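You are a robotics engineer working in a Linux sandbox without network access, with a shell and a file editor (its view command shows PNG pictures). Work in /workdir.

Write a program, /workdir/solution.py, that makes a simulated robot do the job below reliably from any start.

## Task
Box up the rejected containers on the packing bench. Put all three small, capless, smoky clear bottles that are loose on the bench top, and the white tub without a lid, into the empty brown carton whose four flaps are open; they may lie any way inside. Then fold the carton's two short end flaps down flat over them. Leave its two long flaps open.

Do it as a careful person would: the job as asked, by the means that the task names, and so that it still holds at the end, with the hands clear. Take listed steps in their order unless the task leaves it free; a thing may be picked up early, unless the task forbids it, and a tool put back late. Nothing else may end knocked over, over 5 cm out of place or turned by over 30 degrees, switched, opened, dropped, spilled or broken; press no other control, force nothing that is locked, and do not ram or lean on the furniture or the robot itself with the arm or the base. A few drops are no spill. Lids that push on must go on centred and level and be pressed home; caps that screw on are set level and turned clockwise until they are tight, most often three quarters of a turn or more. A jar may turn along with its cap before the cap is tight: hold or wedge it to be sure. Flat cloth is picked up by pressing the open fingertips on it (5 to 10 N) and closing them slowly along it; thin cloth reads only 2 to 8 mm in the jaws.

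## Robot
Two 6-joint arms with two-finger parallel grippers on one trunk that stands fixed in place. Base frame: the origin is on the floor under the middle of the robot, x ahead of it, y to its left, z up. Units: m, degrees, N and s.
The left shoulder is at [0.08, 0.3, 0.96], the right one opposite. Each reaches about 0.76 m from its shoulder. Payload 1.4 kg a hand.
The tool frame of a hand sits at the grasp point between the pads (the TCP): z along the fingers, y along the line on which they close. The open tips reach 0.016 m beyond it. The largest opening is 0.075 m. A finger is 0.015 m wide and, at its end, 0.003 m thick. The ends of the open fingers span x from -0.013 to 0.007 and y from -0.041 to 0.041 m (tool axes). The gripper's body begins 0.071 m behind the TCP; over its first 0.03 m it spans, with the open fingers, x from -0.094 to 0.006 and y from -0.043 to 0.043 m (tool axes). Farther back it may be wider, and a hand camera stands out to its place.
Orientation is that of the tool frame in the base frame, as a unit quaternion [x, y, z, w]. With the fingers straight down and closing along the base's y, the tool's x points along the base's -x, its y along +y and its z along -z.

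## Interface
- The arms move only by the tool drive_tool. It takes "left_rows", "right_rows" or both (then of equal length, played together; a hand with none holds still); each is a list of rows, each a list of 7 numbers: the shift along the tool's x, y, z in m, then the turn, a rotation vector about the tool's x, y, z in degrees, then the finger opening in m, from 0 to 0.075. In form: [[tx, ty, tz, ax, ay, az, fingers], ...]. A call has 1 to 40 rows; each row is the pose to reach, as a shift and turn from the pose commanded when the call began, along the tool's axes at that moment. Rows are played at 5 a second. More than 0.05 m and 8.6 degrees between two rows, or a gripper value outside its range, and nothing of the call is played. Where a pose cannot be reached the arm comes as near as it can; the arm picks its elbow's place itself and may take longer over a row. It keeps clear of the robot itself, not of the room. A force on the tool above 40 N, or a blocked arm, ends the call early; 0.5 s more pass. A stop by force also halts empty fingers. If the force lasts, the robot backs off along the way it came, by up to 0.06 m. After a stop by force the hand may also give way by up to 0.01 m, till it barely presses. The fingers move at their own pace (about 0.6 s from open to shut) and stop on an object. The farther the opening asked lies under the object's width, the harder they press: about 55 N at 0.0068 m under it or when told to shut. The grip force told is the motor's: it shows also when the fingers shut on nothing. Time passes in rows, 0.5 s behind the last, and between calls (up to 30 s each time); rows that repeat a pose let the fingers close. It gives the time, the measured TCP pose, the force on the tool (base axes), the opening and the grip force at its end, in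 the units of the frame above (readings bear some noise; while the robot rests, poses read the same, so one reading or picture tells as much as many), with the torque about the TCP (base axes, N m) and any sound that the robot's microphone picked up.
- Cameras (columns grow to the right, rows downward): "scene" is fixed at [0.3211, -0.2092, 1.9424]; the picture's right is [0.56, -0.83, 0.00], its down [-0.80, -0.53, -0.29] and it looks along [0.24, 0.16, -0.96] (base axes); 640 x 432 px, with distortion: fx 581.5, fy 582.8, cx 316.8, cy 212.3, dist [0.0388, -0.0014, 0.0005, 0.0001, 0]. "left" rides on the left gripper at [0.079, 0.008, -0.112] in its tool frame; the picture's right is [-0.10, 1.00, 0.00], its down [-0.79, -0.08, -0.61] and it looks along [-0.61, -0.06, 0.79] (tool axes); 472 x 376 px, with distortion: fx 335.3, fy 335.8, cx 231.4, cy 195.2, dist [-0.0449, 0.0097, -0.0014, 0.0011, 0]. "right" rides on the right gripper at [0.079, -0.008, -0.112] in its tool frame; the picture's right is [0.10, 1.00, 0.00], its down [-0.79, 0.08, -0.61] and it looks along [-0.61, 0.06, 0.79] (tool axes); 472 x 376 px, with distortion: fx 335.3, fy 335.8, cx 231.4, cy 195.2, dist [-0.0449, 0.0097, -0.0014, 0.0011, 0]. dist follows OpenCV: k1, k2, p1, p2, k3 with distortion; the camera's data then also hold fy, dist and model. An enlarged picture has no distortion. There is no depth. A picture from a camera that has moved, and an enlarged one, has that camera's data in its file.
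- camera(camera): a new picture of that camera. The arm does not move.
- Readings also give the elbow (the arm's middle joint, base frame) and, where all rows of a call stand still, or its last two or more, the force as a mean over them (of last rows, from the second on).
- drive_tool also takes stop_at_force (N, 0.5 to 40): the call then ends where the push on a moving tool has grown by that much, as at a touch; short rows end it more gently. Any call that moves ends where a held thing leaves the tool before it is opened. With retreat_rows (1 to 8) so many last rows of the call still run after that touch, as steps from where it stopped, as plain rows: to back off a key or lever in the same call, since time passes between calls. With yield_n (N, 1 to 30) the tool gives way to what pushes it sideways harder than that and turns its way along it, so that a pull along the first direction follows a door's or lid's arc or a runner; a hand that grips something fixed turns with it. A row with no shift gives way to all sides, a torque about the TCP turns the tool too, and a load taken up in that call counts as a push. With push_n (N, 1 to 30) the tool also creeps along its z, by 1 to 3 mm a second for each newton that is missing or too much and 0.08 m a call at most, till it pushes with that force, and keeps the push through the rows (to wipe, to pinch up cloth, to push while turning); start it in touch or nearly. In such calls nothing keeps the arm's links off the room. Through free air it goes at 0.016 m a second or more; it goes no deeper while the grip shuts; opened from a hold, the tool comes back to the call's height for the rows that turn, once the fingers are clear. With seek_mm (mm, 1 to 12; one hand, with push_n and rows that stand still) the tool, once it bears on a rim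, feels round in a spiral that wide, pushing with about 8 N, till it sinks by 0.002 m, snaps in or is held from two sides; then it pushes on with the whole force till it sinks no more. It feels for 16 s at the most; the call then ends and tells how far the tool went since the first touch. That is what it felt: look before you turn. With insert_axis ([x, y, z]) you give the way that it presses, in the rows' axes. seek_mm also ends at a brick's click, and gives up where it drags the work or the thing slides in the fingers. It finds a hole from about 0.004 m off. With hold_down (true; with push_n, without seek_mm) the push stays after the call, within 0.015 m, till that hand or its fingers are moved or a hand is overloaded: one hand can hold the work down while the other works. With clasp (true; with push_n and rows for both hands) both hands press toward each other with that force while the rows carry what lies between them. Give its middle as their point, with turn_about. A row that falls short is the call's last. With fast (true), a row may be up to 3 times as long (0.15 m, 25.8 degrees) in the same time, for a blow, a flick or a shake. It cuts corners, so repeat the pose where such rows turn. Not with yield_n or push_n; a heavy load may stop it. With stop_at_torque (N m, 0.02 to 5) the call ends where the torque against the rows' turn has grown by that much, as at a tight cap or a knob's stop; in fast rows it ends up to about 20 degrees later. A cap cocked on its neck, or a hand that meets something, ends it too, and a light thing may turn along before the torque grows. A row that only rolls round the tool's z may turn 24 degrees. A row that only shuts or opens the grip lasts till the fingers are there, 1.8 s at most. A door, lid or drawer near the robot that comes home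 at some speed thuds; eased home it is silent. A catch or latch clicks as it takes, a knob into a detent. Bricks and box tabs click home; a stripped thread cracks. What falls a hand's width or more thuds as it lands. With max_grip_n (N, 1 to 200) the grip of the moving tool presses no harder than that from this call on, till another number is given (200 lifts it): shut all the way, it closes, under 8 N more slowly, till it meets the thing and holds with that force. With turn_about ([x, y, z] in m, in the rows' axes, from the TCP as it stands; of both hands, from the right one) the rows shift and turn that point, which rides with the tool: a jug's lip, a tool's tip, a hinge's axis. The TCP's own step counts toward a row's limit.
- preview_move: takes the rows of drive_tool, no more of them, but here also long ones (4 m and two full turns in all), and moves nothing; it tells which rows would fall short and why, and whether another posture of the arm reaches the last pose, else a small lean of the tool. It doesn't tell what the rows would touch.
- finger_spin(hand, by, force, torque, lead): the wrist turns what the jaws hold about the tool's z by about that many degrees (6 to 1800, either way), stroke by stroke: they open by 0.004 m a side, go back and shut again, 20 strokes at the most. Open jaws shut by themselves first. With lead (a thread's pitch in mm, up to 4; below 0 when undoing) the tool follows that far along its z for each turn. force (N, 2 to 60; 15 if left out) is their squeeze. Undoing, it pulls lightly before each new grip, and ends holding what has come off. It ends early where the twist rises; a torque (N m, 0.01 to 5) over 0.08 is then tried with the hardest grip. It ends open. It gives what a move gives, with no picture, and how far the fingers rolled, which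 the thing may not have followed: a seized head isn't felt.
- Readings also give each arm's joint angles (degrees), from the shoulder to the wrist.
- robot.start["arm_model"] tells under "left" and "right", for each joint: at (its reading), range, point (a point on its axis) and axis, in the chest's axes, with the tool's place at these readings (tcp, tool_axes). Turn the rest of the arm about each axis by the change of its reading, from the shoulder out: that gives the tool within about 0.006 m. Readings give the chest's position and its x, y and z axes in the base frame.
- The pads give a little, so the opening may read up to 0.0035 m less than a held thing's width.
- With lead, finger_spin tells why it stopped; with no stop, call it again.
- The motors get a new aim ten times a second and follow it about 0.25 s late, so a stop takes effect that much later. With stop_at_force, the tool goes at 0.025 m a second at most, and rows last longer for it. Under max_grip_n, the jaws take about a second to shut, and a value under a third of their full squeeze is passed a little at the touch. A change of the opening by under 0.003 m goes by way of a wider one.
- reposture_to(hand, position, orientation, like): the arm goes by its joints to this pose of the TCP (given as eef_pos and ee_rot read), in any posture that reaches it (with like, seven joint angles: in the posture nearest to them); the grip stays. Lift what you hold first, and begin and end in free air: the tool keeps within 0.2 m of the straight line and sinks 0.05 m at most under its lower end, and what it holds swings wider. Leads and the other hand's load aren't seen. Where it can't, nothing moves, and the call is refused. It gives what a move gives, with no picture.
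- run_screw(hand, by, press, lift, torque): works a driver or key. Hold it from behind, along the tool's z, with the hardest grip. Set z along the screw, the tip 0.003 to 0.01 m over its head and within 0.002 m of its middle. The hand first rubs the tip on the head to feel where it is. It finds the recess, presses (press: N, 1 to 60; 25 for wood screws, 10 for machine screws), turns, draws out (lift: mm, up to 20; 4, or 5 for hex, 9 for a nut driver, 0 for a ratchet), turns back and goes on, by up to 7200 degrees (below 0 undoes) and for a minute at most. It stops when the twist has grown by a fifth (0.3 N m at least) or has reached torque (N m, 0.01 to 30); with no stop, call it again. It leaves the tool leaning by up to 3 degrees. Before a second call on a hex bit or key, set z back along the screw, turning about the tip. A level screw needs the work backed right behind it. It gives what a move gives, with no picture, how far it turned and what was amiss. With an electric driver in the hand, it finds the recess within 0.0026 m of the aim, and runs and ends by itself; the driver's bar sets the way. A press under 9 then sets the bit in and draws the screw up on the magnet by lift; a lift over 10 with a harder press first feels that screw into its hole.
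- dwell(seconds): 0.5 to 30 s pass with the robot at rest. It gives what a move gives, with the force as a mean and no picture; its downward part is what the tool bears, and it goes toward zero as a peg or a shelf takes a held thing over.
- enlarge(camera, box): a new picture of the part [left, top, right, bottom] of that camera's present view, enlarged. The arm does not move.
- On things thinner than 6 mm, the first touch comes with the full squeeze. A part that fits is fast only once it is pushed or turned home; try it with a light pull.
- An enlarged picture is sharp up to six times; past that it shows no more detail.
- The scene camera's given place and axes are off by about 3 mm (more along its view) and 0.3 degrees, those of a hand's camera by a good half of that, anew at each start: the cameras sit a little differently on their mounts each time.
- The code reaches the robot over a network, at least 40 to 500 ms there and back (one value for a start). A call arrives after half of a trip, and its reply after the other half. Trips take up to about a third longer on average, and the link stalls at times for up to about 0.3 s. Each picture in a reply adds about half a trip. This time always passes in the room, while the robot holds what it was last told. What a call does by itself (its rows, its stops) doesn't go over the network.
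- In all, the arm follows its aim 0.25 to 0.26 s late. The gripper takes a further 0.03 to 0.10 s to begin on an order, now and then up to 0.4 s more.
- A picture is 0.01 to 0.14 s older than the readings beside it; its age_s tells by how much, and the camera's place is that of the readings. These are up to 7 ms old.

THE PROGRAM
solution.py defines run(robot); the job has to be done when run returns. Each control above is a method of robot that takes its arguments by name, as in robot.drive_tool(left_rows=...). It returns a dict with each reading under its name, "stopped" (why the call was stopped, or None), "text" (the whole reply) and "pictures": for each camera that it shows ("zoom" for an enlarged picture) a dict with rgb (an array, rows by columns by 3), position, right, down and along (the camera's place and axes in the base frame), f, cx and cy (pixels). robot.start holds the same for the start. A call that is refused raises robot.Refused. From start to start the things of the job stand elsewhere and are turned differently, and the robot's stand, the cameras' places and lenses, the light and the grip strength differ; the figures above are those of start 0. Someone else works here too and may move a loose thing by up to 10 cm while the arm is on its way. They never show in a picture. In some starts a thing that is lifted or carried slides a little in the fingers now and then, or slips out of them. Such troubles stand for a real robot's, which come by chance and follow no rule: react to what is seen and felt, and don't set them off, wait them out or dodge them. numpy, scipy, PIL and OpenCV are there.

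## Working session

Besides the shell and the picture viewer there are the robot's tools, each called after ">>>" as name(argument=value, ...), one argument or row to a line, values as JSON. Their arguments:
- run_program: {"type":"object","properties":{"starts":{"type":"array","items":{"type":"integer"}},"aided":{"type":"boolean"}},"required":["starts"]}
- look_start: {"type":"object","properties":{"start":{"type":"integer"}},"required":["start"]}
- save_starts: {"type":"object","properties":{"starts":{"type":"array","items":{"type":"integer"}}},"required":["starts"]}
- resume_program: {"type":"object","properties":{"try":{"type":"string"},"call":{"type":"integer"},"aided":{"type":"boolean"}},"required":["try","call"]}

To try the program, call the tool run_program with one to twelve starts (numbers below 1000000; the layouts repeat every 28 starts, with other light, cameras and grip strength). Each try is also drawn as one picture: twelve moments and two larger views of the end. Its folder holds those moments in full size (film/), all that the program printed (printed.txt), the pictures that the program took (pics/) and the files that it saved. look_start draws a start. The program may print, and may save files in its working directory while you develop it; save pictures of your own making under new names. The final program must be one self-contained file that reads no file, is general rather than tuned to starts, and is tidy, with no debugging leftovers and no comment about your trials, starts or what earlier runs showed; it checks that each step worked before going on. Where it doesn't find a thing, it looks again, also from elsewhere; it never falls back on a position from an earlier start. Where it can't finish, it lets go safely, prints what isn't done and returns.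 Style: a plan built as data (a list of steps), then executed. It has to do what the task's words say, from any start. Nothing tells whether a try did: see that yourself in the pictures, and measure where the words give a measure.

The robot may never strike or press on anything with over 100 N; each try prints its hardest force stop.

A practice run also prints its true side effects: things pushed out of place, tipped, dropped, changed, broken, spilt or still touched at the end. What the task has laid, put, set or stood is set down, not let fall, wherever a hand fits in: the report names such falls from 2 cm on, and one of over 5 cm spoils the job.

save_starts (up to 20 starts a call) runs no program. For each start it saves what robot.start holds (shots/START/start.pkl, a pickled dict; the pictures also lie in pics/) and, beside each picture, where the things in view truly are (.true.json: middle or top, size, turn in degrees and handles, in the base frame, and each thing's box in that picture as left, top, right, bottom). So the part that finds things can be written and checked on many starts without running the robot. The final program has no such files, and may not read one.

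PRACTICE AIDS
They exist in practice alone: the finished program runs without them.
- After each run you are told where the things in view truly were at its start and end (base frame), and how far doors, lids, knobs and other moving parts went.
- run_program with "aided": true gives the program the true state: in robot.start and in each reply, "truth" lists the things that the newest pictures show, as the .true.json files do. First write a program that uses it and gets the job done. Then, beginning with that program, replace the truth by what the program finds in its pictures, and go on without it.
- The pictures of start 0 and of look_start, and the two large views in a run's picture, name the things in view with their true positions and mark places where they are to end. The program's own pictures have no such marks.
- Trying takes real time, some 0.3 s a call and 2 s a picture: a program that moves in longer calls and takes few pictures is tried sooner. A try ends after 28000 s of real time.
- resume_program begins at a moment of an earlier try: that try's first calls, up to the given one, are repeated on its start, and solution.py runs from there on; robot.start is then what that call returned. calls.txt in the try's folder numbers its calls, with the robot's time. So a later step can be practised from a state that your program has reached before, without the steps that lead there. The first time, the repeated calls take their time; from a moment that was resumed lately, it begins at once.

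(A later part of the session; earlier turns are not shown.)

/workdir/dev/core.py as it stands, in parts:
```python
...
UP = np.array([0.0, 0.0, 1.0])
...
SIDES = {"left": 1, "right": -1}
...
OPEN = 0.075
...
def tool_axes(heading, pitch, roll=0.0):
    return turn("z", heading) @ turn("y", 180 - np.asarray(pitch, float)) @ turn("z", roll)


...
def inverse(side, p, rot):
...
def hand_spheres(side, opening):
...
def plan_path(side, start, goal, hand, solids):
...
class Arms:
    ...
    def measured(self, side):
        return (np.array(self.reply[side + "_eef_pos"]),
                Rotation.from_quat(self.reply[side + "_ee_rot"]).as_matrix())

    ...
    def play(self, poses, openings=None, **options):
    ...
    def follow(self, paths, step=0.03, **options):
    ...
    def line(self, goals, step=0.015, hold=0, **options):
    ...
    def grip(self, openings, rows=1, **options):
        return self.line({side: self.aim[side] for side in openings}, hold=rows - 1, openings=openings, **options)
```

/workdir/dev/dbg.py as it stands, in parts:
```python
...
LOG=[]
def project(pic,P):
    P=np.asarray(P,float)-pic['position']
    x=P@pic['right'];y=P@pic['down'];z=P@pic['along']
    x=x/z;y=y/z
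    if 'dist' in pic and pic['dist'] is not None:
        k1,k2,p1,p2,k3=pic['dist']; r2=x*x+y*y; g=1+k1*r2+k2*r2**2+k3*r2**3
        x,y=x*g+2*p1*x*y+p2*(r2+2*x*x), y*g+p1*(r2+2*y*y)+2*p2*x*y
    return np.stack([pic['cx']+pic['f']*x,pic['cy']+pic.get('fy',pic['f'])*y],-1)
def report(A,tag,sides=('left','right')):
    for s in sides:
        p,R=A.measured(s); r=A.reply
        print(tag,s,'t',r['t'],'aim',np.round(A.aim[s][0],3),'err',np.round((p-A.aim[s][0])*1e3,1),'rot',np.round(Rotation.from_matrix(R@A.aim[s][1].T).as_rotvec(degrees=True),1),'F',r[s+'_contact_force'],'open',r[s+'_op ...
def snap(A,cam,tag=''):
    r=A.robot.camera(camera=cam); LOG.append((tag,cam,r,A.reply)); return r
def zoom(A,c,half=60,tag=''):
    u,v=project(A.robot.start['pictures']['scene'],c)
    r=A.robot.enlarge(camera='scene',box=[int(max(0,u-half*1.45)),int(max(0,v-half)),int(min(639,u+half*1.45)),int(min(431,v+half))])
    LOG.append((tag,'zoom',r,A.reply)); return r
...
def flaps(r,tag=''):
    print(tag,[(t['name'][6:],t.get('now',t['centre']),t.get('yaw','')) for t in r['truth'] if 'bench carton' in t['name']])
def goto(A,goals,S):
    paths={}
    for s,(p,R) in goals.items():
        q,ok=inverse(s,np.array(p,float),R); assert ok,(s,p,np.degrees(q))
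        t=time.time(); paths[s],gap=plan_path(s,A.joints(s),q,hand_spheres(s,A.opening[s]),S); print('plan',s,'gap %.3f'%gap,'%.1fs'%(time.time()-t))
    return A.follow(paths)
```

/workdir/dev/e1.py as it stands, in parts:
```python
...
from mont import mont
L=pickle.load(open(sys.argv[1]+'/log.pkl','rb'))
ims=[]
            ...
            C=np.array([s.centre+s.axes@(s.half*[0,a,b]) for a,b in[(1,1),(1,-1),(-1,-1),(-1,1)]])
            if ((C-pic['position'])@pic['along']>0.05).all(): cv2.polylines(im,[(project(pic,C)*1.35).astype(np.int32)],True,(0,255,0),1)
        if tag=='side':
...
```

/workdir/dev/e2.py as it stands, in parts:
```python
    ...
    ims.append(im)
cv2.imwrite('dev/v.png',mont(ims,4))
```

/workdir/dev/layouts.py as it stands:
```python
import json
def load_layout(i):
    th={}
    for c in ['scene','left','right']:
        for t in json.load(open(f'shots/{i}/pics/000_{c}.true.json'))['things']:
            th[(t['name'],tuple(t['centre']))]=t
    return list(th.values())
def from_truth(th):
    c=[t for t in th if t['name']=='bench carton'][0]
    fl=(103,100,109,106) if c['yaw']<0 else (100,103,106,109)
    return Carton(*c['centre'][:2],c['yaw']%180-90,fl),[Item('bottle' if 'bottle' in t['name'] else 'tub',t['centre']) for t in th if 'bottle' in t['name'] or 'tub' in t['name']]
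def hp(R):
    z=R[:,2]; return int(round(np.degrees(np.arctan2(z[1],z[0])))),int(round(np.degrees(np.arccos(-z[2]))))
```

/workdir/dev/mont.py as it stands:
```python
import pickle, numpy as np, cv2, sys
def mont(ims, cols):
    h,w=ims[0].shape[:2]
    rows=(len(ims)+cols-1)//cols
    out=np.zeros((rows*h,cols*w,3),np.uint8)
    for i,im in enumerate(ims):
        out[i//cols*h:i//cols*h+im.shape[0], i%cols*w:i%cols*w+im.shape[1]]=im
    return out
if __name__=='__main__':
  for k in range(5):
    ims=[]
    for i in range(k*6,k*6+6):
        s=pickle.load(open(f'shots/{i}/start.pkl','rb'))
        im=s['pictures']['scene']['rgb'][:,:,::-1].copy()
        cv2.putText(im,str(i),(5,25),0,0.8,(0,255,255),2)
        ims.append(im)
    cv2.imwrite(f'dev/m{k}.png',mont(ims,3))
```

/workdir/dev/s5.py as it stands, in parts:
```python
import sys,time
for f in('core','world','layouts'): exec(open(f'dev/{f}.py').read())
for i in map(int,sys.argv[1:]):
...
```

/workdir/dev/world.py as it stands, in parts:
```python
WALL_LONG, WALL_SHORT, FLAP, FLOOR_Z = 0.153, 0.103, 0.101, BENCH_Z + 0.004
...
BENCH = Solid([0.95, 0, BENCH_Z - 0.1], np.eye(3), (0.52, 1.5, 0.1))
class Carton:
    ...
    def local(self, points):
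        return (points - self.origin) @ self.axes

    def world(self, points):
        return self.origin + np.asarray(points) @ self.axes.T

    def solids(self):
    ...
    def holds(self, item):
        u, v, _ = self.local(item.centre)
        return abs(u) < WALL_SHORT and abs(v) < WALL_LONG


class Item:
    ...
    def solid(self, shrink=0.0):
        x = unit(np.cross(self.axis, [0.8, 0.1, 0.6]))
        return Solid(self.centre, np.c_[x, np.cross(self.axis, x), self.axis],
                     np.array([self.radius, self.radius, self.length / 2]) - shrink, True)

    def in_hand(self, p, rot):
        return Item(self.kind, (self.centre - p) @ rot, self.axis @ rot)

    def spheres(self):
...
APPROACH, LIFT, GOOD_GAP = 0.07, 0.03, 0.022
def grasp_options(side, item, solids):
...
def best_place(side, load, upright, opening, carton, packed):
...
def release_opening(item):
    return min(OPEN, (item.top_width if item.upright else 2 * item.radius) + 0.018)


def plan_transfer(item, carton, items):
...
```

```bash
cd /workdir; cat >> dev/core.py <<'E'

    def settle(self, goals, step=0.012, tolerance=0.002, tries=3):
        for _ in range(tries):
            errors = {side: p - self.measured(side)[0] for side, (p, _) in goals.items()}
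            if max(np.linalg.norm(e) for e in errors.values()) < tolerance:
                break
            if not self.line({side: (self.aim[side][0] + errors[side], goals[side][1]) for side in goals}, step):
                return False
        return True
E
cat > dev/p3.py <<'E'
def tstate(r,carton,items):
    th=r['truth']
    c=[t for t in th if t['name']=='bench carton'][0]
    fl={}
    for t in th:
        if t['name'].startswith('bench carton') and 'flap' in t['name']:
            d=np.array(t['pivot'])-c['centre']
            fl[(0 if d[1]>0 else 1) if 'short' in t['name'] else (2 if d[0]<0 else 3)]=t['now']
    C=Carton(*c['centre'][:2],c['yaw']%180-90,[fl.get(k,[101,101,107,107][k]) for k in range(4)])
    its=[]
    for t in th:
        if 'bottle' in t['name'] or 'tub' in t['name']:
            its.append(Item('bottle' if 'bottle' in t['name'] else 'tub',t['centre']))
            if t['tilt']>5: print('TILTED',t)
    print('state',np.round(C.origin,3),C.yaw,C.flaps,[(i.kind[0],i.centre.tolist()) for i in its])
    return C,its
def run(robot):
    try: run2(robot)
    finally: pickle.dump(LOG,open('log.pkl','wb'))
def run2(robot):
    A=Arms(robot); V=lambda *a:np.array(a,float)
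    PARK={s:(V(0.27,0.4*SIDES[s],1.0),tool_axes(10*SIDES[s],25)) for s in SIDES}
    goto(A,PARK,[BENCH])
    C,items=tstate(snap(A,'scene','parked'),None,None)
    snap(A,'left','parked');snap(A,'right','parked')
    for it in items: zoom(A,it.centre,37,'item')
    zoom(A,C.origin+0.92*UP,125,'carton')
    def slide(d):
        S=C.solids()+[k.solid() for k in items]+[BENCH]
        g={}
        for s,k in(('left',0),('right',1)):
            f=C.solids()[4+k]; g[s]=(f.centre+f.axes[:,2]*(FLAP/2-0.012)-0.02*C.axes[:,0],tool_axes(C.yaw-5*SIDES[s],60))
        A.opening.update(left=0.055,right=0.055)
        goto(A,{s:(p+0.045*UP,R) for s,(p,R) in g.items()},S)
        A.line(g); report(A,'pinch'); snap(A,'left','pinch')
        A.grip({s:0 for s in SIDES},max_grip_n=15); report(A,'pinched')
        A.line({s:(p+d,R) for s,(p,R) in g.items()},step=0.008); report(A,'slid')
        A.grip({s:0.04 for s in SIDES})
        A.line({s:(p+d+0.055*UP,R) for s,(p,R) in g.items()})
        C.origin=C.origin+d
        goto(A,PARK,C.solids()+[k.solid() for k in items]+[BENCH])
    home=C.origin.copy()
    if C.origin[0]>0.615:
        slide(-C.axes[:,0]*(C.origin[0]-0.603)); C,items=tstate(snap(A,'scene','parked'),C,items)
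    for attempt in range(7):
        loose=[it for it in items if not C.holds(it)]
        if not loose: break
        def ease(it):
            side="left" if C.local(it.centre)[1]>0 else "right"
            o=grasp_options(side,it,C.solids()+[k.solid() for k in items if k is not it])
            return max([a[0]-0.0005*max(0,hp(a[2])[1]-56) for a in o]+[-1])-0.002*(it.kind=='tub')
        it=max(loose,key=ease); b=plan_transfer(it,C,items); s=b['side']; p,R=b['grasp']
        print('ITEM',it.kind,it.centre,s,hp(R),'pick %.3f place %.3f'%(b['pick_score'],b['place_gap']),hp(b['place'][1]))
        S=C.solids()+[k.solid() for k in items if k is not it]+[BENCH]
        A.opening[s]=OPEN
        pre=(p-APPROACH*R[:,2],R)
        goto(A,{s:pre},S+[it.solid()]); report(A,'pre',[s])
        r=snap(A,s,'pre')
        now=[t for t in r['truth'] if it.kind in t['name'] and np.linalg.norm(np.array(t['centre'])-it.centre)<0.006]
        if now:
            A.settle({s:(p,R)}); report(A,'at',[s]); print(' goal err',(A.measured(s)[0]-p).round(4)); snap(A,s,'at')
            A.grip({s:0},max_grip_n=15); report(A,'grip',[s]); snap(A,s,'grip')
            load=it.in_hand(*A.measured(s)); w=A.reply[s+'_opening']
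            _,p2,R2,gap=best_place(s,load,True,release_opening(it),C,[k for k in items if C.holds(k)])
            path,g=plan_path(s,inverse(s,p+LIFT*UP,R)[0],inverse(s,p2+LIFT*UP,R2)[0],np.r_[hand_spheres(s,w),load.spheres()],S)
            print(' place',C.local(p2+R2@load.centre).round(3),hp(R2),'gap %.3f path %.3f'%(gap,g))
            ok=A.line({s:(p+LIFT*UP,R)}); report(A,'lift',[s]); snap(A,s,'lift')
            ok=ok and A.follow({s:path},step=0.022); report(A,'over',[s]); snap(A,s,'over')
            if ok:
                A.settle({s:(p2,R2)},tries=2); report(A,'down',[s]); print(' goal err',(A.measured(s)[0]-p2).round(4)); snap(A,s,'down')
                flaps(zoom(A,C.origin+0.92*UP,125,'down'))
                A.grip({s:release_opening(it)}); A.line({s:(p2+LIFT*UP,R2)})
                S.append(Item(it.kind,p2+R2@load.centre).solid())
        else: print('MOVED')
        goto(A,{s:PARK[s]},S)
        C,items=tstate(snap(A,'scene','parked'),C,items)
    zoom(A,C.origin+0.92*UP,125,'carton')
    if np.linalg.norm(home-C.origin)>0.02:
        slide(home-C.origin); C,items=tstate(snap(A,'scene','parked'),C,items)
    A.opening.update(left=0,right=0)
    def pose(s,ang,rad=0.08,off=0.012):
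        sg=SIDES[s]; a=np.radians(ang)
        tip=C.world(V(0,sg*(0.153-rad*np.cos(a)+off*np.sin(a)),0.92+rad*np.sin(a)+off*np.cos(a)))
        R=tool_axes(-sg*50,np.interp(ang,[0,100],[54,70]))
        return tip-0.016*R[:,2],R
    goto(A,{s:pose(s,118) for s in SIDES},C.solids()+[BENCH])
    arc={s:[pose(s,a) for a in np.r_[np.arange(114,-9,-4),-8,-8]] for s in SIDES}
    A.play({s:(np.array([a[0] for a in arc[s]]),np.array([a[1] for a in arc[s]])) for s in SIDES}); report(A,'folded')
    A.line({s:pose(s,45) for s in SIDES}); C.flaps[:2]=5,5
    goto(A,PARK,C.solids()+[BENCH]); tstate(snap(A,'scene','end'),C,items); zoom(A,C.origin+0.92*UP,125,'end')
E
sed -i 's/^import json$//' dev/layouts.py; sed -i '1i import json' dev/layouts.py
cat dev/core.py dev/world.py dev/dbg.py dev/layouts.py dev/p3.py > solution.py
```

```text
(no output)
```

>>> run_program(
  starts=[5,19],
  aided=true,
)

```text
start 5: the program ran to its end; ended at 179 s after 98 calls; force stops 0; side effects: none; picture: runs/005_start5/film.png
truly, at the start (base frame, m): retained sample bottle middle [0.699, -0.254, 0.862], turned -3.0 degrees; bench carton middle [0.6, 0.0, 0.871], turned -90.0 degrees; retained sample bottle middle [0.509, 0.331, 0.862], turned -33.0 degrees; cracked bottle middle [0.647, -0.408, 0.862], turned -56.0 degrees; small tub middle [0.696, 0.387, 0.869], turned 178.0 degrees; bench carton first short flap middle [0.6, -0.162, 0.968], turned to 100.0 degrees (shut 0.0, open 115.0); bench carton second short flap middle [0.6, 0.164, 0.968], turned to 103.0 degrees (shut 0.0, open 115.0); tool drawer middle [0.624, -0.4, 0.695], slid to 0.0 (shut 0.0, open 0.36); bench carton second long flap middle [0.48, 0.0, 0.972], turned to 109.0 degrees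 (shut 0.0, open 115.0); bench carton first long flap middle [0.717, 0.0, 0.973], turned to 106.0 degrees (shut 0.0, open 115.0)
truly, at the end (base frame, m): retained sample bottle middle [0.641, -0.012, 0.868], turned 29.0 degrees; bench carton middle [0.6, 0.0, 0.871], turned -90.0 degrees; retained sample bottle middle [0.581, -0.034, 0.868], turned -117.0 degrees; cracked bottle middle [0.581, 0.044, 0.868], turned 41.0 degrees; small tub middle [0.629, -0.072, 0.875], turned 129.0 degrees; bench carton first short flap middle [0.6, -0.104, 0.924], turned to 5.1 degrees (shut 0.0, open 115.0); bench carton second short flap middle [0.6, 0.105, 0.92], turned to -0.0 degrees (shut 0.0, open 115.0); bench carton second long flap middle [0.48, 0.0, 0.972], turned to 109.1 degrees (shut 0.0, open 115.0)
truly, parts that move: bench carton first short flap turns from 0 (shut) to 115 (open) degrees: 100 at the start, 5.1 to 100 on the way, 5.1 at the end; bench carton second short flap turns from 0 (shut) to 115 (open) degrees: 103 at the start, -0 to 103 on the way, -0 at the end; tool drawer slides from 0 (shut) to 360 (open) mm: 0 at the start, 0 to 0 on the way, 0 at the end; bench carton second long flap turns from 0 (shut) to 115 (open) degrees: 109 at the start, 109 to 109.1 on the way, 109.1 at the end; bench carton first long flap turns from 0 (shut) to 115 (open) degrees: 106 at the start, 106 to 106.1 on the way, 106.1 at the end; packed carton first long flap turns from 0 (shut) to 115 (open) degrees: 3.7 at the start, 3.7 to 3.7 on the way, 3.7 at the end; packed carton second short flap turns from 0 (shut) to 115 (open) degrees: -0 at the start, -0 to -0 on the way, -0 at the end; scale tare button slides from 0 (shut) to 5 (open) mm: -0 at the start, -0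 to -0 on the way, -0 at the end
r [ 1.2  1.2 10.5] rot [ 1.  -0.7  0.1] F [1.8, -0.1, 0.6] open 0.0333 14.4
down right t 114.5 aim [ 0.644 -0.007  0.891] err [ 2.9  2.2 15.5] rot [ 0.8 -1.3  0.1] F [1.3, -0.4, 2.3] open 0.033 13.9
 goal err [0.0014 0.0009 0.0025]
 [('carton', [0.6, 0.0, 0.871], -90.0), ('carton first short flap', 100.0, ''), ('carton second short flap', 103.0, ''), ('carton first long flap', 106.1, ''), ('carton second long flap', 109.1, '')]
plan right gap 0.012 0.4s
state [0.6 0.  0. ] 0.0 [103.0, 100.0, 109.1, 107] [('b', [0.642, -0.013, 0.868]), ('b', [0.581, -0.035, 0.868]), ('b', [0.581, 0.044, 0.868]), ('t', [0.696, 0.387, 0.869])]
ITEM tub [0.696 0.387 0.869] left (10, 60) pick 0.022 place 0.016 (-41, 60)
plan left gap 0.033 0.0s
pre left t 130.4 aim [0.636 0.376 0.946] err [-3.6  0.2 -0. ] rot [ 0.2  0.3 -0.3] F [-8.0, -0.5, 0.2] open 0.075 0.2
at left t 133.9 aim [0.696 0.386 0.905] err [1.8 0.5 4.5] rot [ 0.4 -0.4 -0.1] F [2.9, -0.4, 1.2] open 0.075 0.0
 goal err [ 0.0017 -0.0002 -0.0006]
grip left t 136.3 aim [0.696 0.386 0.905] err [1.4 0.6 3.7] rot [ 0.3 -0.2 -0.2] F [1.9, -0.6, 1.3] open 0.0597 14.5
 place [ 0.037 -0.087  0.873] (-41, 60) gap 0.015 path 0.017
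lift left t 138.6 aim [0.696 0.387 0.94 ] err [ -2.5   0.1 -17.5] rot [ 0.1  1.9 -0.1] F [3.8, -0.4, -2.7] open 0.0597 14.1
over left t 147.1 aim [ 0.638 -0.088  0.943] err [ 0.7  2.3 -4.8] rot [-0.   0.6  0. ] F [-11.8, 6.6, -2.5] open 0.0594 11.9
down left t 150.1 aim [ 0.637 -0.089  0.931] err [0.5 0.7 4.5] rot [-0.5 -0.5 -0.1] F [-9.9, 6.5, -2.5] open 0.0594 12.1
 goal err [-0.0002 -0.0008  0.0229]
 [('carton', [0.6, 0.0, 0.871], -90.0), ('carton first short flap', 100.0, ''), ('carton second short flap', 103.0, ''), ('carton first long flap', 106.1, ''), ('carton second long flap', 109.1, '')]
plan left gap 0.011 0.2s
state [0.6 0.  0. ] 0.0 [103.0, 100.0, 109.1, 107] [('b', [0.641, -0.012, 0.868]), ('b', [0.581, -0.035, 0.868]), ('b', [0.581, 0.044, 0.868]), ('t', [0.629, -0.072, 0.875])]
plan left gap 0.025 0.0s
plan right gap 0.029 0.0s
folded left t 172.3 aim [0.592 0.082 0.93 ] err [ 5.1 -1.3 21.6] rot [-1.3 -2.6  0. ] F [-1.4, 1.3, 3.3] open 0.0 0.1
folded right t 172.3 aim [ 0.592 -0.082  0.93 ] err [ 4.1  0.2 14.5] rot [ 0.7 -1.7 -0.1] F [0.3, 0.1, 4.0] open 0.0006 0.1
plan left gap 0.043 0.0s
plan right gap 0.043 0.0s
state [0.6 0.  0. ] 0.0 [-0.0, 5.1, 109.1, 107] [('b', [0.641, -0.012, 0.868]), ('b', [0.581, -0.034, 0.868]), ('b', [0.581, 0.044, 0.868]), ('t', [0.629, -0.072, 0.875])]

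start 19: the program crashed; ended at 156 s after 98 calls; force stops 0; side effects: none; picture: runs/005_start19/film.png
truly, at the start (base frame, m): retained sample bottle middle [0.718, -0.26, 0.862], turned -75.0 degrees; bench carton middle [0.65, 0.0, 0.871], turned -90.0 degrees; retained sample bottle middle [0.654, 0.247, 0.862], turned -163.0 degrees; cracked bottle middle [0.679, -0.447, 0.862], turned -93.0 degrees; small tub middle [0.585, 0.412, 0.869], turned 142.0 degrees; bench carton first short flap middle [0.65, -0.162, 0.968], turned to 100.0 degrees (shut 0.0, open 115.0); bench carton second short flap middle [0.65, 0.164, 0.968], turned to 103.0 degrees (shut 0.0, open 115.0); bench carton second long flap middle [0.53, 0.0, 0.972], turned to 109.0 degrees (shut 0.0, open 115.0); tool drawer middle [0.674, -0.4, 0.695], slid to 0.0 (shut 0.0, open 0.36)
truly, at the end (base frame, m): retained sample bottle middle [0.813, -0.265, 0.862], turned -75.0 degrees; bench carton middle [0.614, 0.022, 0.871], turned -91.0 degrees; retained sample bottle middle [0.586, -0.074, 0.868], turned -178.0 degrees; cracked bottle middle [0.585, 0.046, 0.868], turned 0.0 degrees; small tub middle [0.649, 0.016, 0.875], turned 85.0 degrees; bench carton first short flap middle [0.61, -0.147, 0.966], turned to 109.3 degrees (shut 0.0, open 115.0); bench carton second short flap middle [0.617, 0.178, 0.969], turned to 93.0 degrees (shut 0.0, open 115.0); bench carton second long flap middle [0.493, 0.025, 0.972], turned to 109.9 degrees (shut 0.0, open 115.0)
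truly, parts that move: bench carton first short flap turns from 0 (shut) to 115 (open) degrees: 100 at the start, 100 to 109.3 on the way, 109.3 at the end; bench carton second short flap turns from 0 (shut) to 115 (open) degrees: 103 at the start, 92.4 to 103 on the way, 93 at the end; bench carton second long flap turns from 0 (shut) to 115 (open) degrees: 109 at the start, 108.8 to 109.9 on the way, 109.9 at the end; tool drawer slides from 0 (shut) to 360 (open) mm: 0 at the start, 0 to 0 on the way, 0 at the end; bench carton first long flap turns from 0 (shut) to 115 (open) degrees: 106 at the start, 106 to 106.6 on the way, 106.6 at the end; scale tare button slides from 0 (shut) to 5 (open) mm: -0 at the start, -0 to -0 on the way, -0 at the end; packed carton second short flap turns from 0 (shut) to 115 (open) degrees: -0 at the start, -0 to -0 on the way, -0 at the end; packed carton first long flap turns from 0 (shut) to 115 (open) degrees: 3.7 at the start, 3.7 to 3.7 on the way, 3.7 at the end
 aim [0.665 0.022 0.917] err [-13.5 -10.    5.1] rot [-1.  -0.4 -0.6] F [-7.8, 1.0, 1.6] open 0.0605 16.5
 goal err [ 0.0003 -0.0019  0.0038]
 [('carton', [0.614, 0.022, 0.871], -91.0), ('carton first short flap', 109.3, ''), ('carton second short flap', 93.0, ''), ('carton first long flap', 106.6, ''), ('carton second long flap', 109.9, '')]
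plan left gap 0.014 0.2s
state [0.614 0.022 0.   ] -1.0 [93.0, 109.3, 109.9, 107] [('b', [0.813, -0.265, 0.862]), ('b', [0.654, 0.247, 0.862]), ('b', [0.585, 0.046, 0.868]), ('t', [0.649, 0.016, 0.875])]
ITEM bottle [0.654 0.247 0.862] left (-55, 52) pick 0.013 place 0.010 (-72, 49)
plan left gap 0.041 0.0s
pre left t 129.6 aim [0.622 0.292 0.941] err [-12.2  -1.5  -7.3] rot [0.2 0.5 0.5] F [-7.4, -1.6, -1.0] open 0.0745 0.1
at left t 133.2 aim [0.664 0.253 0.899] err [-9.5 -6.  -3.7] rot [-0.1 -0.1 -0.4] F [2.0, -0.4, 0.6] open 0.0745 0.1
 goal err [ 0.0006 -0.0003 -0.0022]
grip left t 136.2 aim [0.664 0.253 0.899] err [-9.  -5.4 -6.4] rot [ 0.  -0.2 -0.4] F [4.7, 0.9, 1.7] open 0.0442 14.7
 place [-0.022 -0.097  0.867] (-67, 54) gap 0.011 path 0.012
lift left t 138.0 aim [0.654 0.247 0.928] err [ -8.9  -3.2 -17.4] rot [-0.1  0.3 -0.6] F [3.9, 2.0, -1.5] open 0.0442 15.1
over left t 145.1 aim [ 0.591 -0.073  0.928] err [-9.6 -3.3  0.1] rot [-0.3 -1.  -0.5] F [-3.4, 2.1, 2.1] open 0.0442 14.5
down left t 147.3 aim [ 0.605 -0.067  0.892] err [-14.7  -9.8   9.7] rot [-1.5 -0.6 -1. ] F [-8.6, 2.8, 1.8] open 0.0442 14.0
 goal err [-0.0016 -0.0031  0.0043]
 [('carton', [0.614, 0.022, 0.871], -91.0), ('carton first short flap', 109.3, ''), ('carton second short flap', 93.0, ''), ('carton second long flap', 109.9, ''), ('carton first long flap', 106.6, '')]
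plan left gap 0.005 0.2s
state [0.614 0.022 0.   ] -1.0 [93.0, 109.3, 109.9, 107] [('b', [0.813, -0.265, 0.862]), ('b', [0.586, -0.074, 0.868]), ('b', [0.585, 0.046, 0.868]), ('t', [0.649, 0.016, 0.875])]
Traceback (most recent call last):
  File "solution.py", line 458, in run
    try: run2(robot)
         ~~~~^^^^^^^
  File "solution.py", line 492, in run2
    it=max(loose,key=ease); b=plan_transfer(it,C,items); s=b['side']; p,R=b['grasp']
                                                           ~^^^^^^^^
TypeError: 'NoneType' object is not subscriptable
```

```bash
cd /workdir; grep -v "^plan\|^ \[" runs/005_start5/printed.txt | cut -c1-170 | head -40; echo; grep -v "^plan\|^ \[" runs/005_start19/printed.txt | cut -c1-190 | head -52
```

```text
state [0.6 0.  0. ] 0.0 [103.0, 100.0, 109.0, 107] [('b', [0.699, -0.254, 0.862]), ('b', [0.509, 0.331, 0.862]), ('b', [0.647, -0.408, 0.862]), ('t', [0.696, 0.387, 0.869
ITEM bottle [ 0.647 -0.408  0.862] right (-10, 60) pick 0.022 place 0.024 (83, 60)
pre right t 11.0 aim [ 0.587 -0.397  0.932] err [-3.9 -0.   0.4] rot [0.  0.5 0.2] F [-2.2, -0.9, 0.7] open 0.075 0.0
MOVED
state [0.6 0.  0. ] 0.0 [103.0, 100.0, 109.0, 107] [('b', [0.699, -0.254, 0.862]), ('b', [0.509, 0.331, 0.862]), ('b', [0.553, -0.401, 0.862]), ('t', [0.696, 0.387, 0.869
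ITEM bottle [0.509 0.331 0.862] left (5, 60) pick 0.022 place 0.024 (-82, 60)
pre left t 19.8 aim [0.449 0.326 0.932] err [0.4 0.8 4.3] rot [ 0.  -0.4 -0.2] F [2.3, 2.0, 2.6] open 0.075 0.1
at left t 24.2 aim [0.509 0.334 0.896] err [ 2.8 -2.7  3.4] rot [-0.  -0.2 -0.1] F [1.2, -0.8, 1.7] open 0.075 0.1
 goal err [ 0.0031 -0.0002  0.0021]
grip left t 27.8 aim [0.509 0.334 0.896] err [ 2.3 -1.5  3. ] rot [ 0.1 -0.5 -0.1] F [0.5, -0.7, 1.3] open 0.0444 14.1
 place [-0.02  -0.045  0.867] (-81, 60) gap 0.023 path 0.028
lift left t 29.9 aim [0.509 0.331 0.928] err [-3.1 -0.7 -8.4] rot [-0.   0.7 -0.2] F [-0.4, 0.0, -3.6] open 0.0444 13.3
over left t 37.7 aim [ 0.581 -0.048  0.934] err [ 3.7  2.7 10.5] rot [-0.3 -1.4  0.8] F [-0.7, -0.2, 1.1] open 0.0444 13.0
down left t 40.8 aim [ 0.577 -0.045  0.89 ] err [ 4.9 -6.7 17.1] rot [-2.4 -2.2 -0.9] F [5.0, -1.6, 2.7] open 0.0444 12.9
 goal err [ 0.0005 -0.0033  0.0033]
state [0.6 0.  0. ] 0.0 [103.0, 100.0, 109.0, 107] [('b', [0.699, -0.254, 0.862]), ('b', [0.581, -0.035, 0.868]), ('b', [0.553, -0.401, 0.862]), ('t', [0.696, 0.387, 0.86
ITEM bottle [ 0.553 -0.401  0.862] right (-10, 60) pick 0.022 place 0.024 (84, 60)
pre right t 55.4 aim [ 0.493 -0.39   0.932] err [ 0.2 -1.   4.2] rot [-0.1 -0.2  0.3] F [-1.3, -0.4, 1.4] open 0.075 0.1
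at right t 59.8 aim [ 0.554 -0.401  0.894] err [ 1.8 -0.5  5.9] rot [-0.1 -0.4  0.3] F [0.7, -0.7, 1.8] open 0.075 0.1
 goal err [ 0.0029 -0.0004  0.0025]
grip right t 64.0 aim [ 0.554 -0.401  0.894] err [0.3 0.2 3.8] rot [ 0.  -0.4 -0.2] F [-3.7, 0.4, 0.8] open 0.033 14.3
 place [-0.02   0.045  0.867] (86, 61) gap 0.023 path 0.026
lift right t 66.2 aim [ 0.553 -0.401  0.928] err [-2.9  0.6 -7.6] rot [ 0.4  1.  -0.2] F [0.2, -0.2, -2.5] open 0.033 14.2
over right t 74.7 aim [0.58  0.047 0.933] err [ 1.1 -1.   8.6] rot [ 0.4 -0.7 -0.4] F [-0.1, -1.2, 1.0] open 0.033 13.3
down right t 77.8 aim [0.578 0.045 0.891] err [ 1.9  3.5 15.2] rot [ 1.7 -0.8  0.3] F [7.2, 2.1, 4.2] open 0.033 12.9
 goal err [0.0004 0.0021 0.0034]
state [0.6 0.  0. ] 0.0 [103.0, 100.0, 109.1, 107] [('b', [0.699, -0.254, 0.862]), ('b', [0.581, -0.035, 0.868]), ('b', [0.581, 0.044, 0.868]), ('t', [0.696, 0.387, 0.869
ITEM bottle [ 0.699 -0.254  0.862] right (10, 60) pick 0.022 place 0.015 (46, 58)
pre right t 94.1 aim [ 0.639 -0.265  0.932] err [-3.1 -2.5  1.8] rot [-0.   0.2 -0.1] F [-3.2, -1.0, 1.1] open 0.075 0.1
at right t 97.7 aim [ 0.699 -0.253  0.893] err [1.5 0.4 4.7] rot [ 0.1 -0.5  0.1] F [2.5, -0.4, 1.1] open 0.075 0.0
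 goal err [ 0.0015  0.001  -0.0002]
grip right t 102.0 aim [ 0.699 -0.253  0.893] err [2.9 0.6 5.5] rot [ 0.2 -1.   0.1] F [-4.0, -0.2, -0.2] open 0.0333 15.4
 place [ 0.042 -0.01   0.868] (43, 57) gap 0.022 path 0.018
lift right t 104.2 aim [ 0.699 -0.254  0.928] err [ -3.1   0.7 -16.5] rot [0.  1.5 0. ] F [-0.5, 0.6, -2.8] open 0.0333 14.2
over right t 111.4 aim [ 0.645 -0.006  0.934] err [ 1.2  1.2 10.5] rot [ 1.  -0.7  0.1] F [1.8, -0.1, 0.6] open 0.0333 14.4
down right t 114.5 aim [ 0.644 -0.007  0.891] err [ 2.9  2.2 15.5] rot [ 0.8 -1.3  0.1] F [1.3, -0.4, 2.3] open 0.033 13.9
 goal err [0.0014 0.0009 0.0025]
state [0.6 0.  0. ] 0.0 [103.0, 100.0, 109.1, 107] [('b', [0.642, -0.013, 0.868]), ('b', [0.581, -0.035, 0.868]), ('b', [0.581, 0.044, 0.868]), ('t', [0.696, 0.387, 0.869
ITEM tub [0.696 0.387 0.869] left (10, 60) pick 0.022 place 0.016 (-41, 60)
pre left t 130.4 aim [0.636 0.376 0.946] err [-3.6  0.2 -0. ] rot [ 0.2  0.3 -0.3] F [-8.0, -0.5, 0.2] open 0.075 0.2

state [0.65 0.   0.  ] 0.0 [103.0, 100.0, 107, 107] [('b', [0.718, -0.26, 0.862]), ('b', [0.654, 0.247, 0.862]), ('b', [0.679, -0.447, 0.862]), ('t', [0.585, 0.412, 0.869])]
pinch left t 9.8 aim [0.63  0.173 1.007] err [-1.2  0.6  8.3] rot [ 0.2 -0.5 -0.2] F [-0.4, 1.3, 2.9] open 0.055 0.1
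pinch right t 9.8 aim [ 0.63  -0.168  1.008] err [-0.4 -1.1  8.2] rot [ 0.  -0.6  0. ] F [2.8, 0.9, 3.3] open 0.055 0.0
pinched left t 14.7 aim [0.63  0.173 1.007] err [ 0.6 -1.2  7.7] rot [-1.6 -1.   1.5] F [-1.6, -0.7, -0.3] open 0.0032 25.8
pinched right t 14.7 aim [ 0.63  -0.168  1.008] err [-2.7  1.1  2.6] rot [ 0.6  0.1 -0.1] F [3.0, 0.8, 1.8] open 0.0028 18.2
slid left t 16.5 aim [0.583 0.173 1.007] err [8.4 2.6 9. ] rot [-1.4 -2.1  1.7] F [7.4, -2.0, 2.3] open 0.003 23.7
slid right t 16.5 aim [ 0.583 -0.168  1.008] err [3.3 2.  1.1] rot [ 0.5 -0.4  0.2] F [4.9, 1.3, 2.3] open 0.003 19.3
STOP None ["left hand out of reach, approached as far as the arm can: row 1 (row 1: the arm can't take that pose from this posture; short by 0.0 m and 4.0 degrees)"]
state [0.614 0.022 0.   ] -1.0 [93.0, 109.3, 108.8, 107] [('b', [0.718, -0.26, 0.862]), ('b', [0.654, 0.247, 0.862]), ('b', [0.679, -0.447, 0.862]), ('t', [0.585, 0.412, 0.869])]
ITEM bottle [ 0.718 -0.26   0.862] right (5, 60) pick 0.022 place 0.022 (77, 59)
pre right t 29.0 aim [ 0.658 -0.265  0.932] err [-4.6 -3.2  4.8] rot [-0.7  0.3  0. ] F [-7.5, -0.4, -0.5] open 0.075 0.1
at right t 32.7 aim [ 0.718 -0.256  0.883] err [-0.5 -3.1 11.6] rot [-0.6 -0.6  0. ] F [4.4, -0.5, 0.7] open 0.075 0.0
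 goal err [-0.0007  0.0007 -0.0027]
grip right t 38.1 aim [ 0.718 -0.256  0.883] err [-1.2 -3.3  9.3] rot [-0.6 -0.6 -0.1] F [-1.8, 0.7, 1.4] open 0.0 0.1
 place [-0.014  0.04   0.868] (73, 57) gap 0.022 path 0.031
lift right t 39.8 aim [ 0.718 -0.26   0.928] err [-2.7 -1.7 -8.5] rot [-0.6  0.7 -0.2] F [-1.4, 0.6, -3.2] open 0.0 0.1
over right t 47.0 aim [0.601 0.063 0.928] err [ 0.8 -3.3  4.6] rot [-0.3 -0.5 -0.5] F [-10.0, -6.1, -1.8] open 0.0 0.1
down right t 49.4 aim [0.598 0.066 0.881] err [-1.4 -4.9  8.3] rot [-0.3 -0.3 -0.3] F [-14.8, -7.1, 0.3] open 0.0 0.0
 goal err [-0.0039 -0.0019 -0.0094]
state [0.614 0.022 0.   ] -1.0 [93.0, 109.3, 108.8, 107] [('b', [0.813, -0.265, 0.862]), ('b', [0.654, 0.247, 0.862]), ('b', [0.679, -0.447, 0.862]), ('t', [0.585, 0.412, 0.869])]
ITEM bottle [ 0.679 -0.447  0.862] right (-15, 60) pick 0.022 place 0.022 (77, 59)
pre right t 63.8 aim [ 0.62  -0.431  0.932] err [-5.9 -2.3  5.1] rot [-0.2  0.4  0.1] F [-5.2, 0.7, 0.9] open 0.0745 0.0
at right t 67.6 aim [ 0.68  -0.443  0.883] err [-1.6 -3.9 11.2] rot [-0.4 -0.2  0.2] F [1.7, -0.7, 1.4] open 0.0745 0.0
 goal err [-0.001   0.0003 -0.0029]
grip right t 71.4 aim [ 0.68  -0.443  0.883] err [-1.7 -3.2  9.3] rot [-0.7 -0.3  0. ] F [-2.2, 0.4, 0.7] open 0.0322 14.4
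 place [-0.014  0.036  0.868] (73, 57) gap 0.022 path 0.027
lift right t 73.1 aim [ 0.679 -0.447  0.928] err [-3.9 -1.1 -8.4] rot [-0.4  1.1 -0.2] F [1.2, 0.3, -3.2] open 0.0322 14.0
over right t 81.0 aim [0.601 0.059 0.929] err [ 3.  -2.6  9.5] rot [ 0.  -1.  -0.3] F [4.3, 1.5, 1.1] open 0.0322 14.2
down right t 84.2 aim [0.59  0.055 0.848] err [ 7.4 10.8 55.9] rot [ 4.8 -5.1  1.7] F [1.3, 0.6, 4.8] open 0.032 12.2
 goal err [-0.0034  0.0068  0.005 ]
state [0.614 0.022 0.   ] -1.0 [93.0, 109.3, 109.8, 107] [('b', [0.813, -0.265, 0.862]), ('b', [0.654, 0.247, 0.862]), ('b', [0.585, 0.046, 0.868]), ('t', [0.585, 0.412, 0.869])]
ITEM tub [0.585 0.412 0.869] left (10, 56) pick 0.022 place 0.023 (-46, 56)
pre left t 98.5 aim [0.528 0.402 0.95 ] err [-12.2  -4.  -10.1] rot [-0.2  0.7 -0.5] F [-6.8, -2.2, -0.8] open 0.0747 0.1
at left t 102.3 aim [0.595 0.416 0.917] err [-8.4 -3.9 -3.8] rot [ 0.2  0.  -0.6] F [0.5, 0.2, 2.1] open 0.0747 0.1
 goal err [0.002  0.0004 0.0022]
grip left t 104.3 aim [0.595 0.416 0.917] err [-7.7 -3.2 -3.2] rot [ 0.2 -0.2 -0.4] F [-1.1, -0.1, 0.6] open 0.0605 16.7
 place [ 0.037 -0.007  0.874] (-46, 59) gap 0.022 path 0.019
lift left t 105.9 aim [0.585 0.412 0.94 ] err [ -6.8  -2.9 -14.6] rot [ 0.   0.7 -0.6] F [4.7, 1.3, -0.7] open 0.0605 16.0
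over left t 113.3 aim [0.652 0.014 0.948] err [-11.7  -5.3  -2.4] rot [-0.6 -0.3 -0.4] F [-12.7, 4.0, -2.9] open 0.0605 16.1
down left t 115.6 aim [0.665 0.022 0.917] err [-13.5 -10.    5.1] rot [-1.  -0.4 -0.6] F [-7.8, 1.0, 1.6] open 0.0605 16.5
 goal err [ 0.0003 -0.0019  0.0038]
state [0.614 0.022 0.   ] -1.0 [93.0, 109.3, 109.9, 107] [('b', [0.813, -0.265, 0.862]), ('b', [0.654, 0.247, 0.862]), ('b', [0.585, 0.046, 0.868]), ('t', [0.649, 0.016, 0.875])]
ITEM bottle [0.654 0.247 0.862] left (-55, 52) pick 0.013 place 0.010 (-72, 49)
pre left t 129.6 aim [0.622 0.292 0.941] err [-12.2  -1.5  -7.3] rot [0.2 0.5 0.5] F [-7.4, -1.6, -1.0] open 0.0745 0.1
at left t 133.2 aim [0.664 0.253 0.899] err [-9.5 -6.  -3.7] rot [-0.1 -0.1 -0.4] F [2.0, -0.4, 0.6] open 0.0745 0.1
 goal err [ 0.0006 -0.0003 -0.0022]
grip left t 136.2 aim [0.664 0.253 0.899] err [-9.  -5.4 -6.4] rot [ 0.  -0.2 -0.4] F [4.7, 0.9, 1.7] open 0.0442 14.7
 place [-0.022 -0.097  0.867] (-67, 54) gap 0.011 path 0.012
lift left t 138.0 aim [0.654 0.247 0.928] err [ -8.9  -3.2 -17.4] rot [-0.1  0.3 -0.6] F [3.9, 2.0, -1.5] open 0.0442 15.1
over left t 145.1 aim [ 0.591 -0.073  0.928] err [-9.6 -3.3  0.1] rot [-0.3 -1.  -0.5] F [-3.4, 2.1, 2.1] open 0.0442 14.5
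down left t 147.3 aim [ 0.605 -0.067  0.892] err [-14.7  -9.8   9.7] rot [-1.5 -0.6 -1. ] F [-8.6, 2.8, 1.8] open 0.0442 14.0
 goal err [-0.0016 -0.0031  0.0043]
```

```bash
cd /workdir; cat > dev/e3.py <<'E'
import sys,pickle; sys.path.insert(0,'dev')
for f in('core','world','dbg'): exec(open(f'dev/{f}.py').read())
from mont import mont
ims=[]
tags=sys.argv[1].split(',')
for run in sys.argv[2:]:
  for tag,cam,r,rep in pickle.load(open(run+'/log.pkl','rb')):
    if cam in SIDES and tag in tags:
        pic=r['pictures'][cam]; im=pic['rgb'][:,:,::-1].copy()
        for t in r['truth']:
            if 'bottle' in t['name'] or 'tub' in t['name']:
                a=np.radians(np.arange(0,360,20)); 
                for z in(-1,1):
                    C=np.array(t['centre'])+np.c_[np.cos(a)*t['size'][1]/2,np.sin(a)*t['size'][1]/2,0*a+z*t['size'][2]/2]
                    if ((C-pic['position'])@pic['along']>0.05).all(): cv2.polylines(im,[(project(pic,C)).astype(np.int32)],True,(0,255,0),1)
        im=im[::-1,::-1].copy(); cv2.putText(im,run[-7:]+cam+tag,(5,20),0,0.6,(0,255,255),1)
        ims.append(im)
cv2.imwrite('dev/v.png',mont(ims[:16],4))
E
python dev/e3.py pre,at runs/005_start5 runs/005_start19; grep -n STOP runs/005*/printed.txt; grep -c . runs/005_start5/calls.txt; sed -n 76,90p runs/005_start5/calls.txt
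```

```text
runs/005_start19/printed.txt:12:STOP None ["left hand out of reach, approached as far as the arm can: row 1 (row 1: the arm can't take that pose from this posture; short by 0.0 m and 4.0 degrees)"]
98
76 133.9 s drive_tool
77 134.2 s camera
78 136.3 s drive_tool
79 136.6 s camera
80 138.6 s drive_tool
81 138.8 s camera
82 147.1 s drive_tool
83 147.3 s camera
84 148.9 s drive_tool
85 150.1 s drive_tool
86 150.3 s camera
87 150.7 s enlarge
88 152.1 s drive_tool
89 153.2 s drive_tool
90 159.8 s drive_tool
```

View /workdir/dev/v.png

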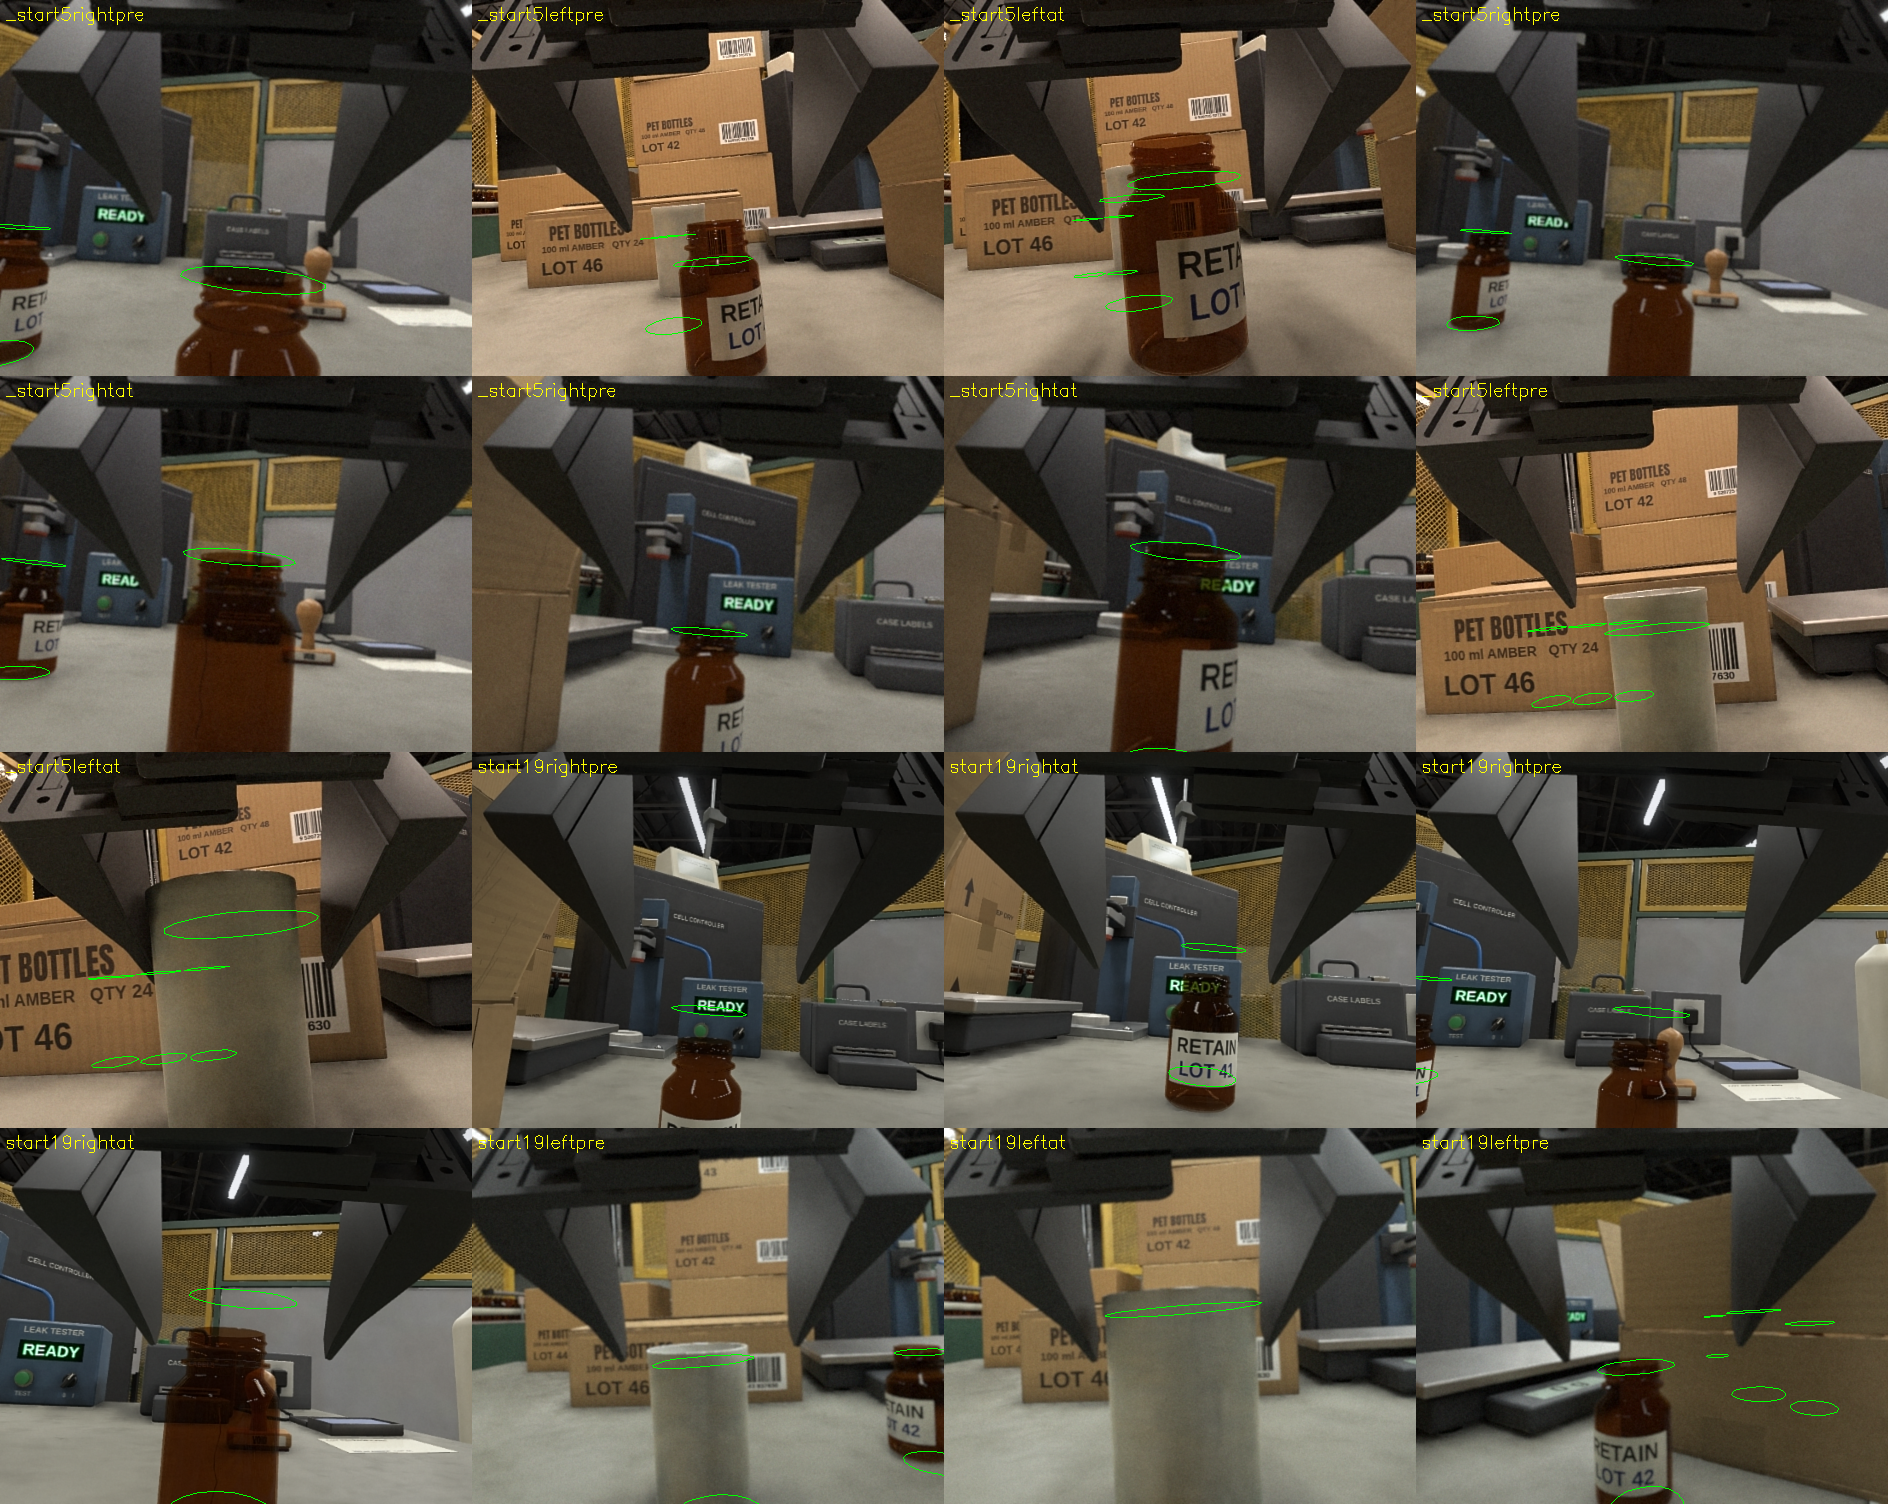

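```bash
cd /workdir; python dev/e3.py parked,over,down runs/005_start5 runs/005_start19
```

```text
(no output)
```

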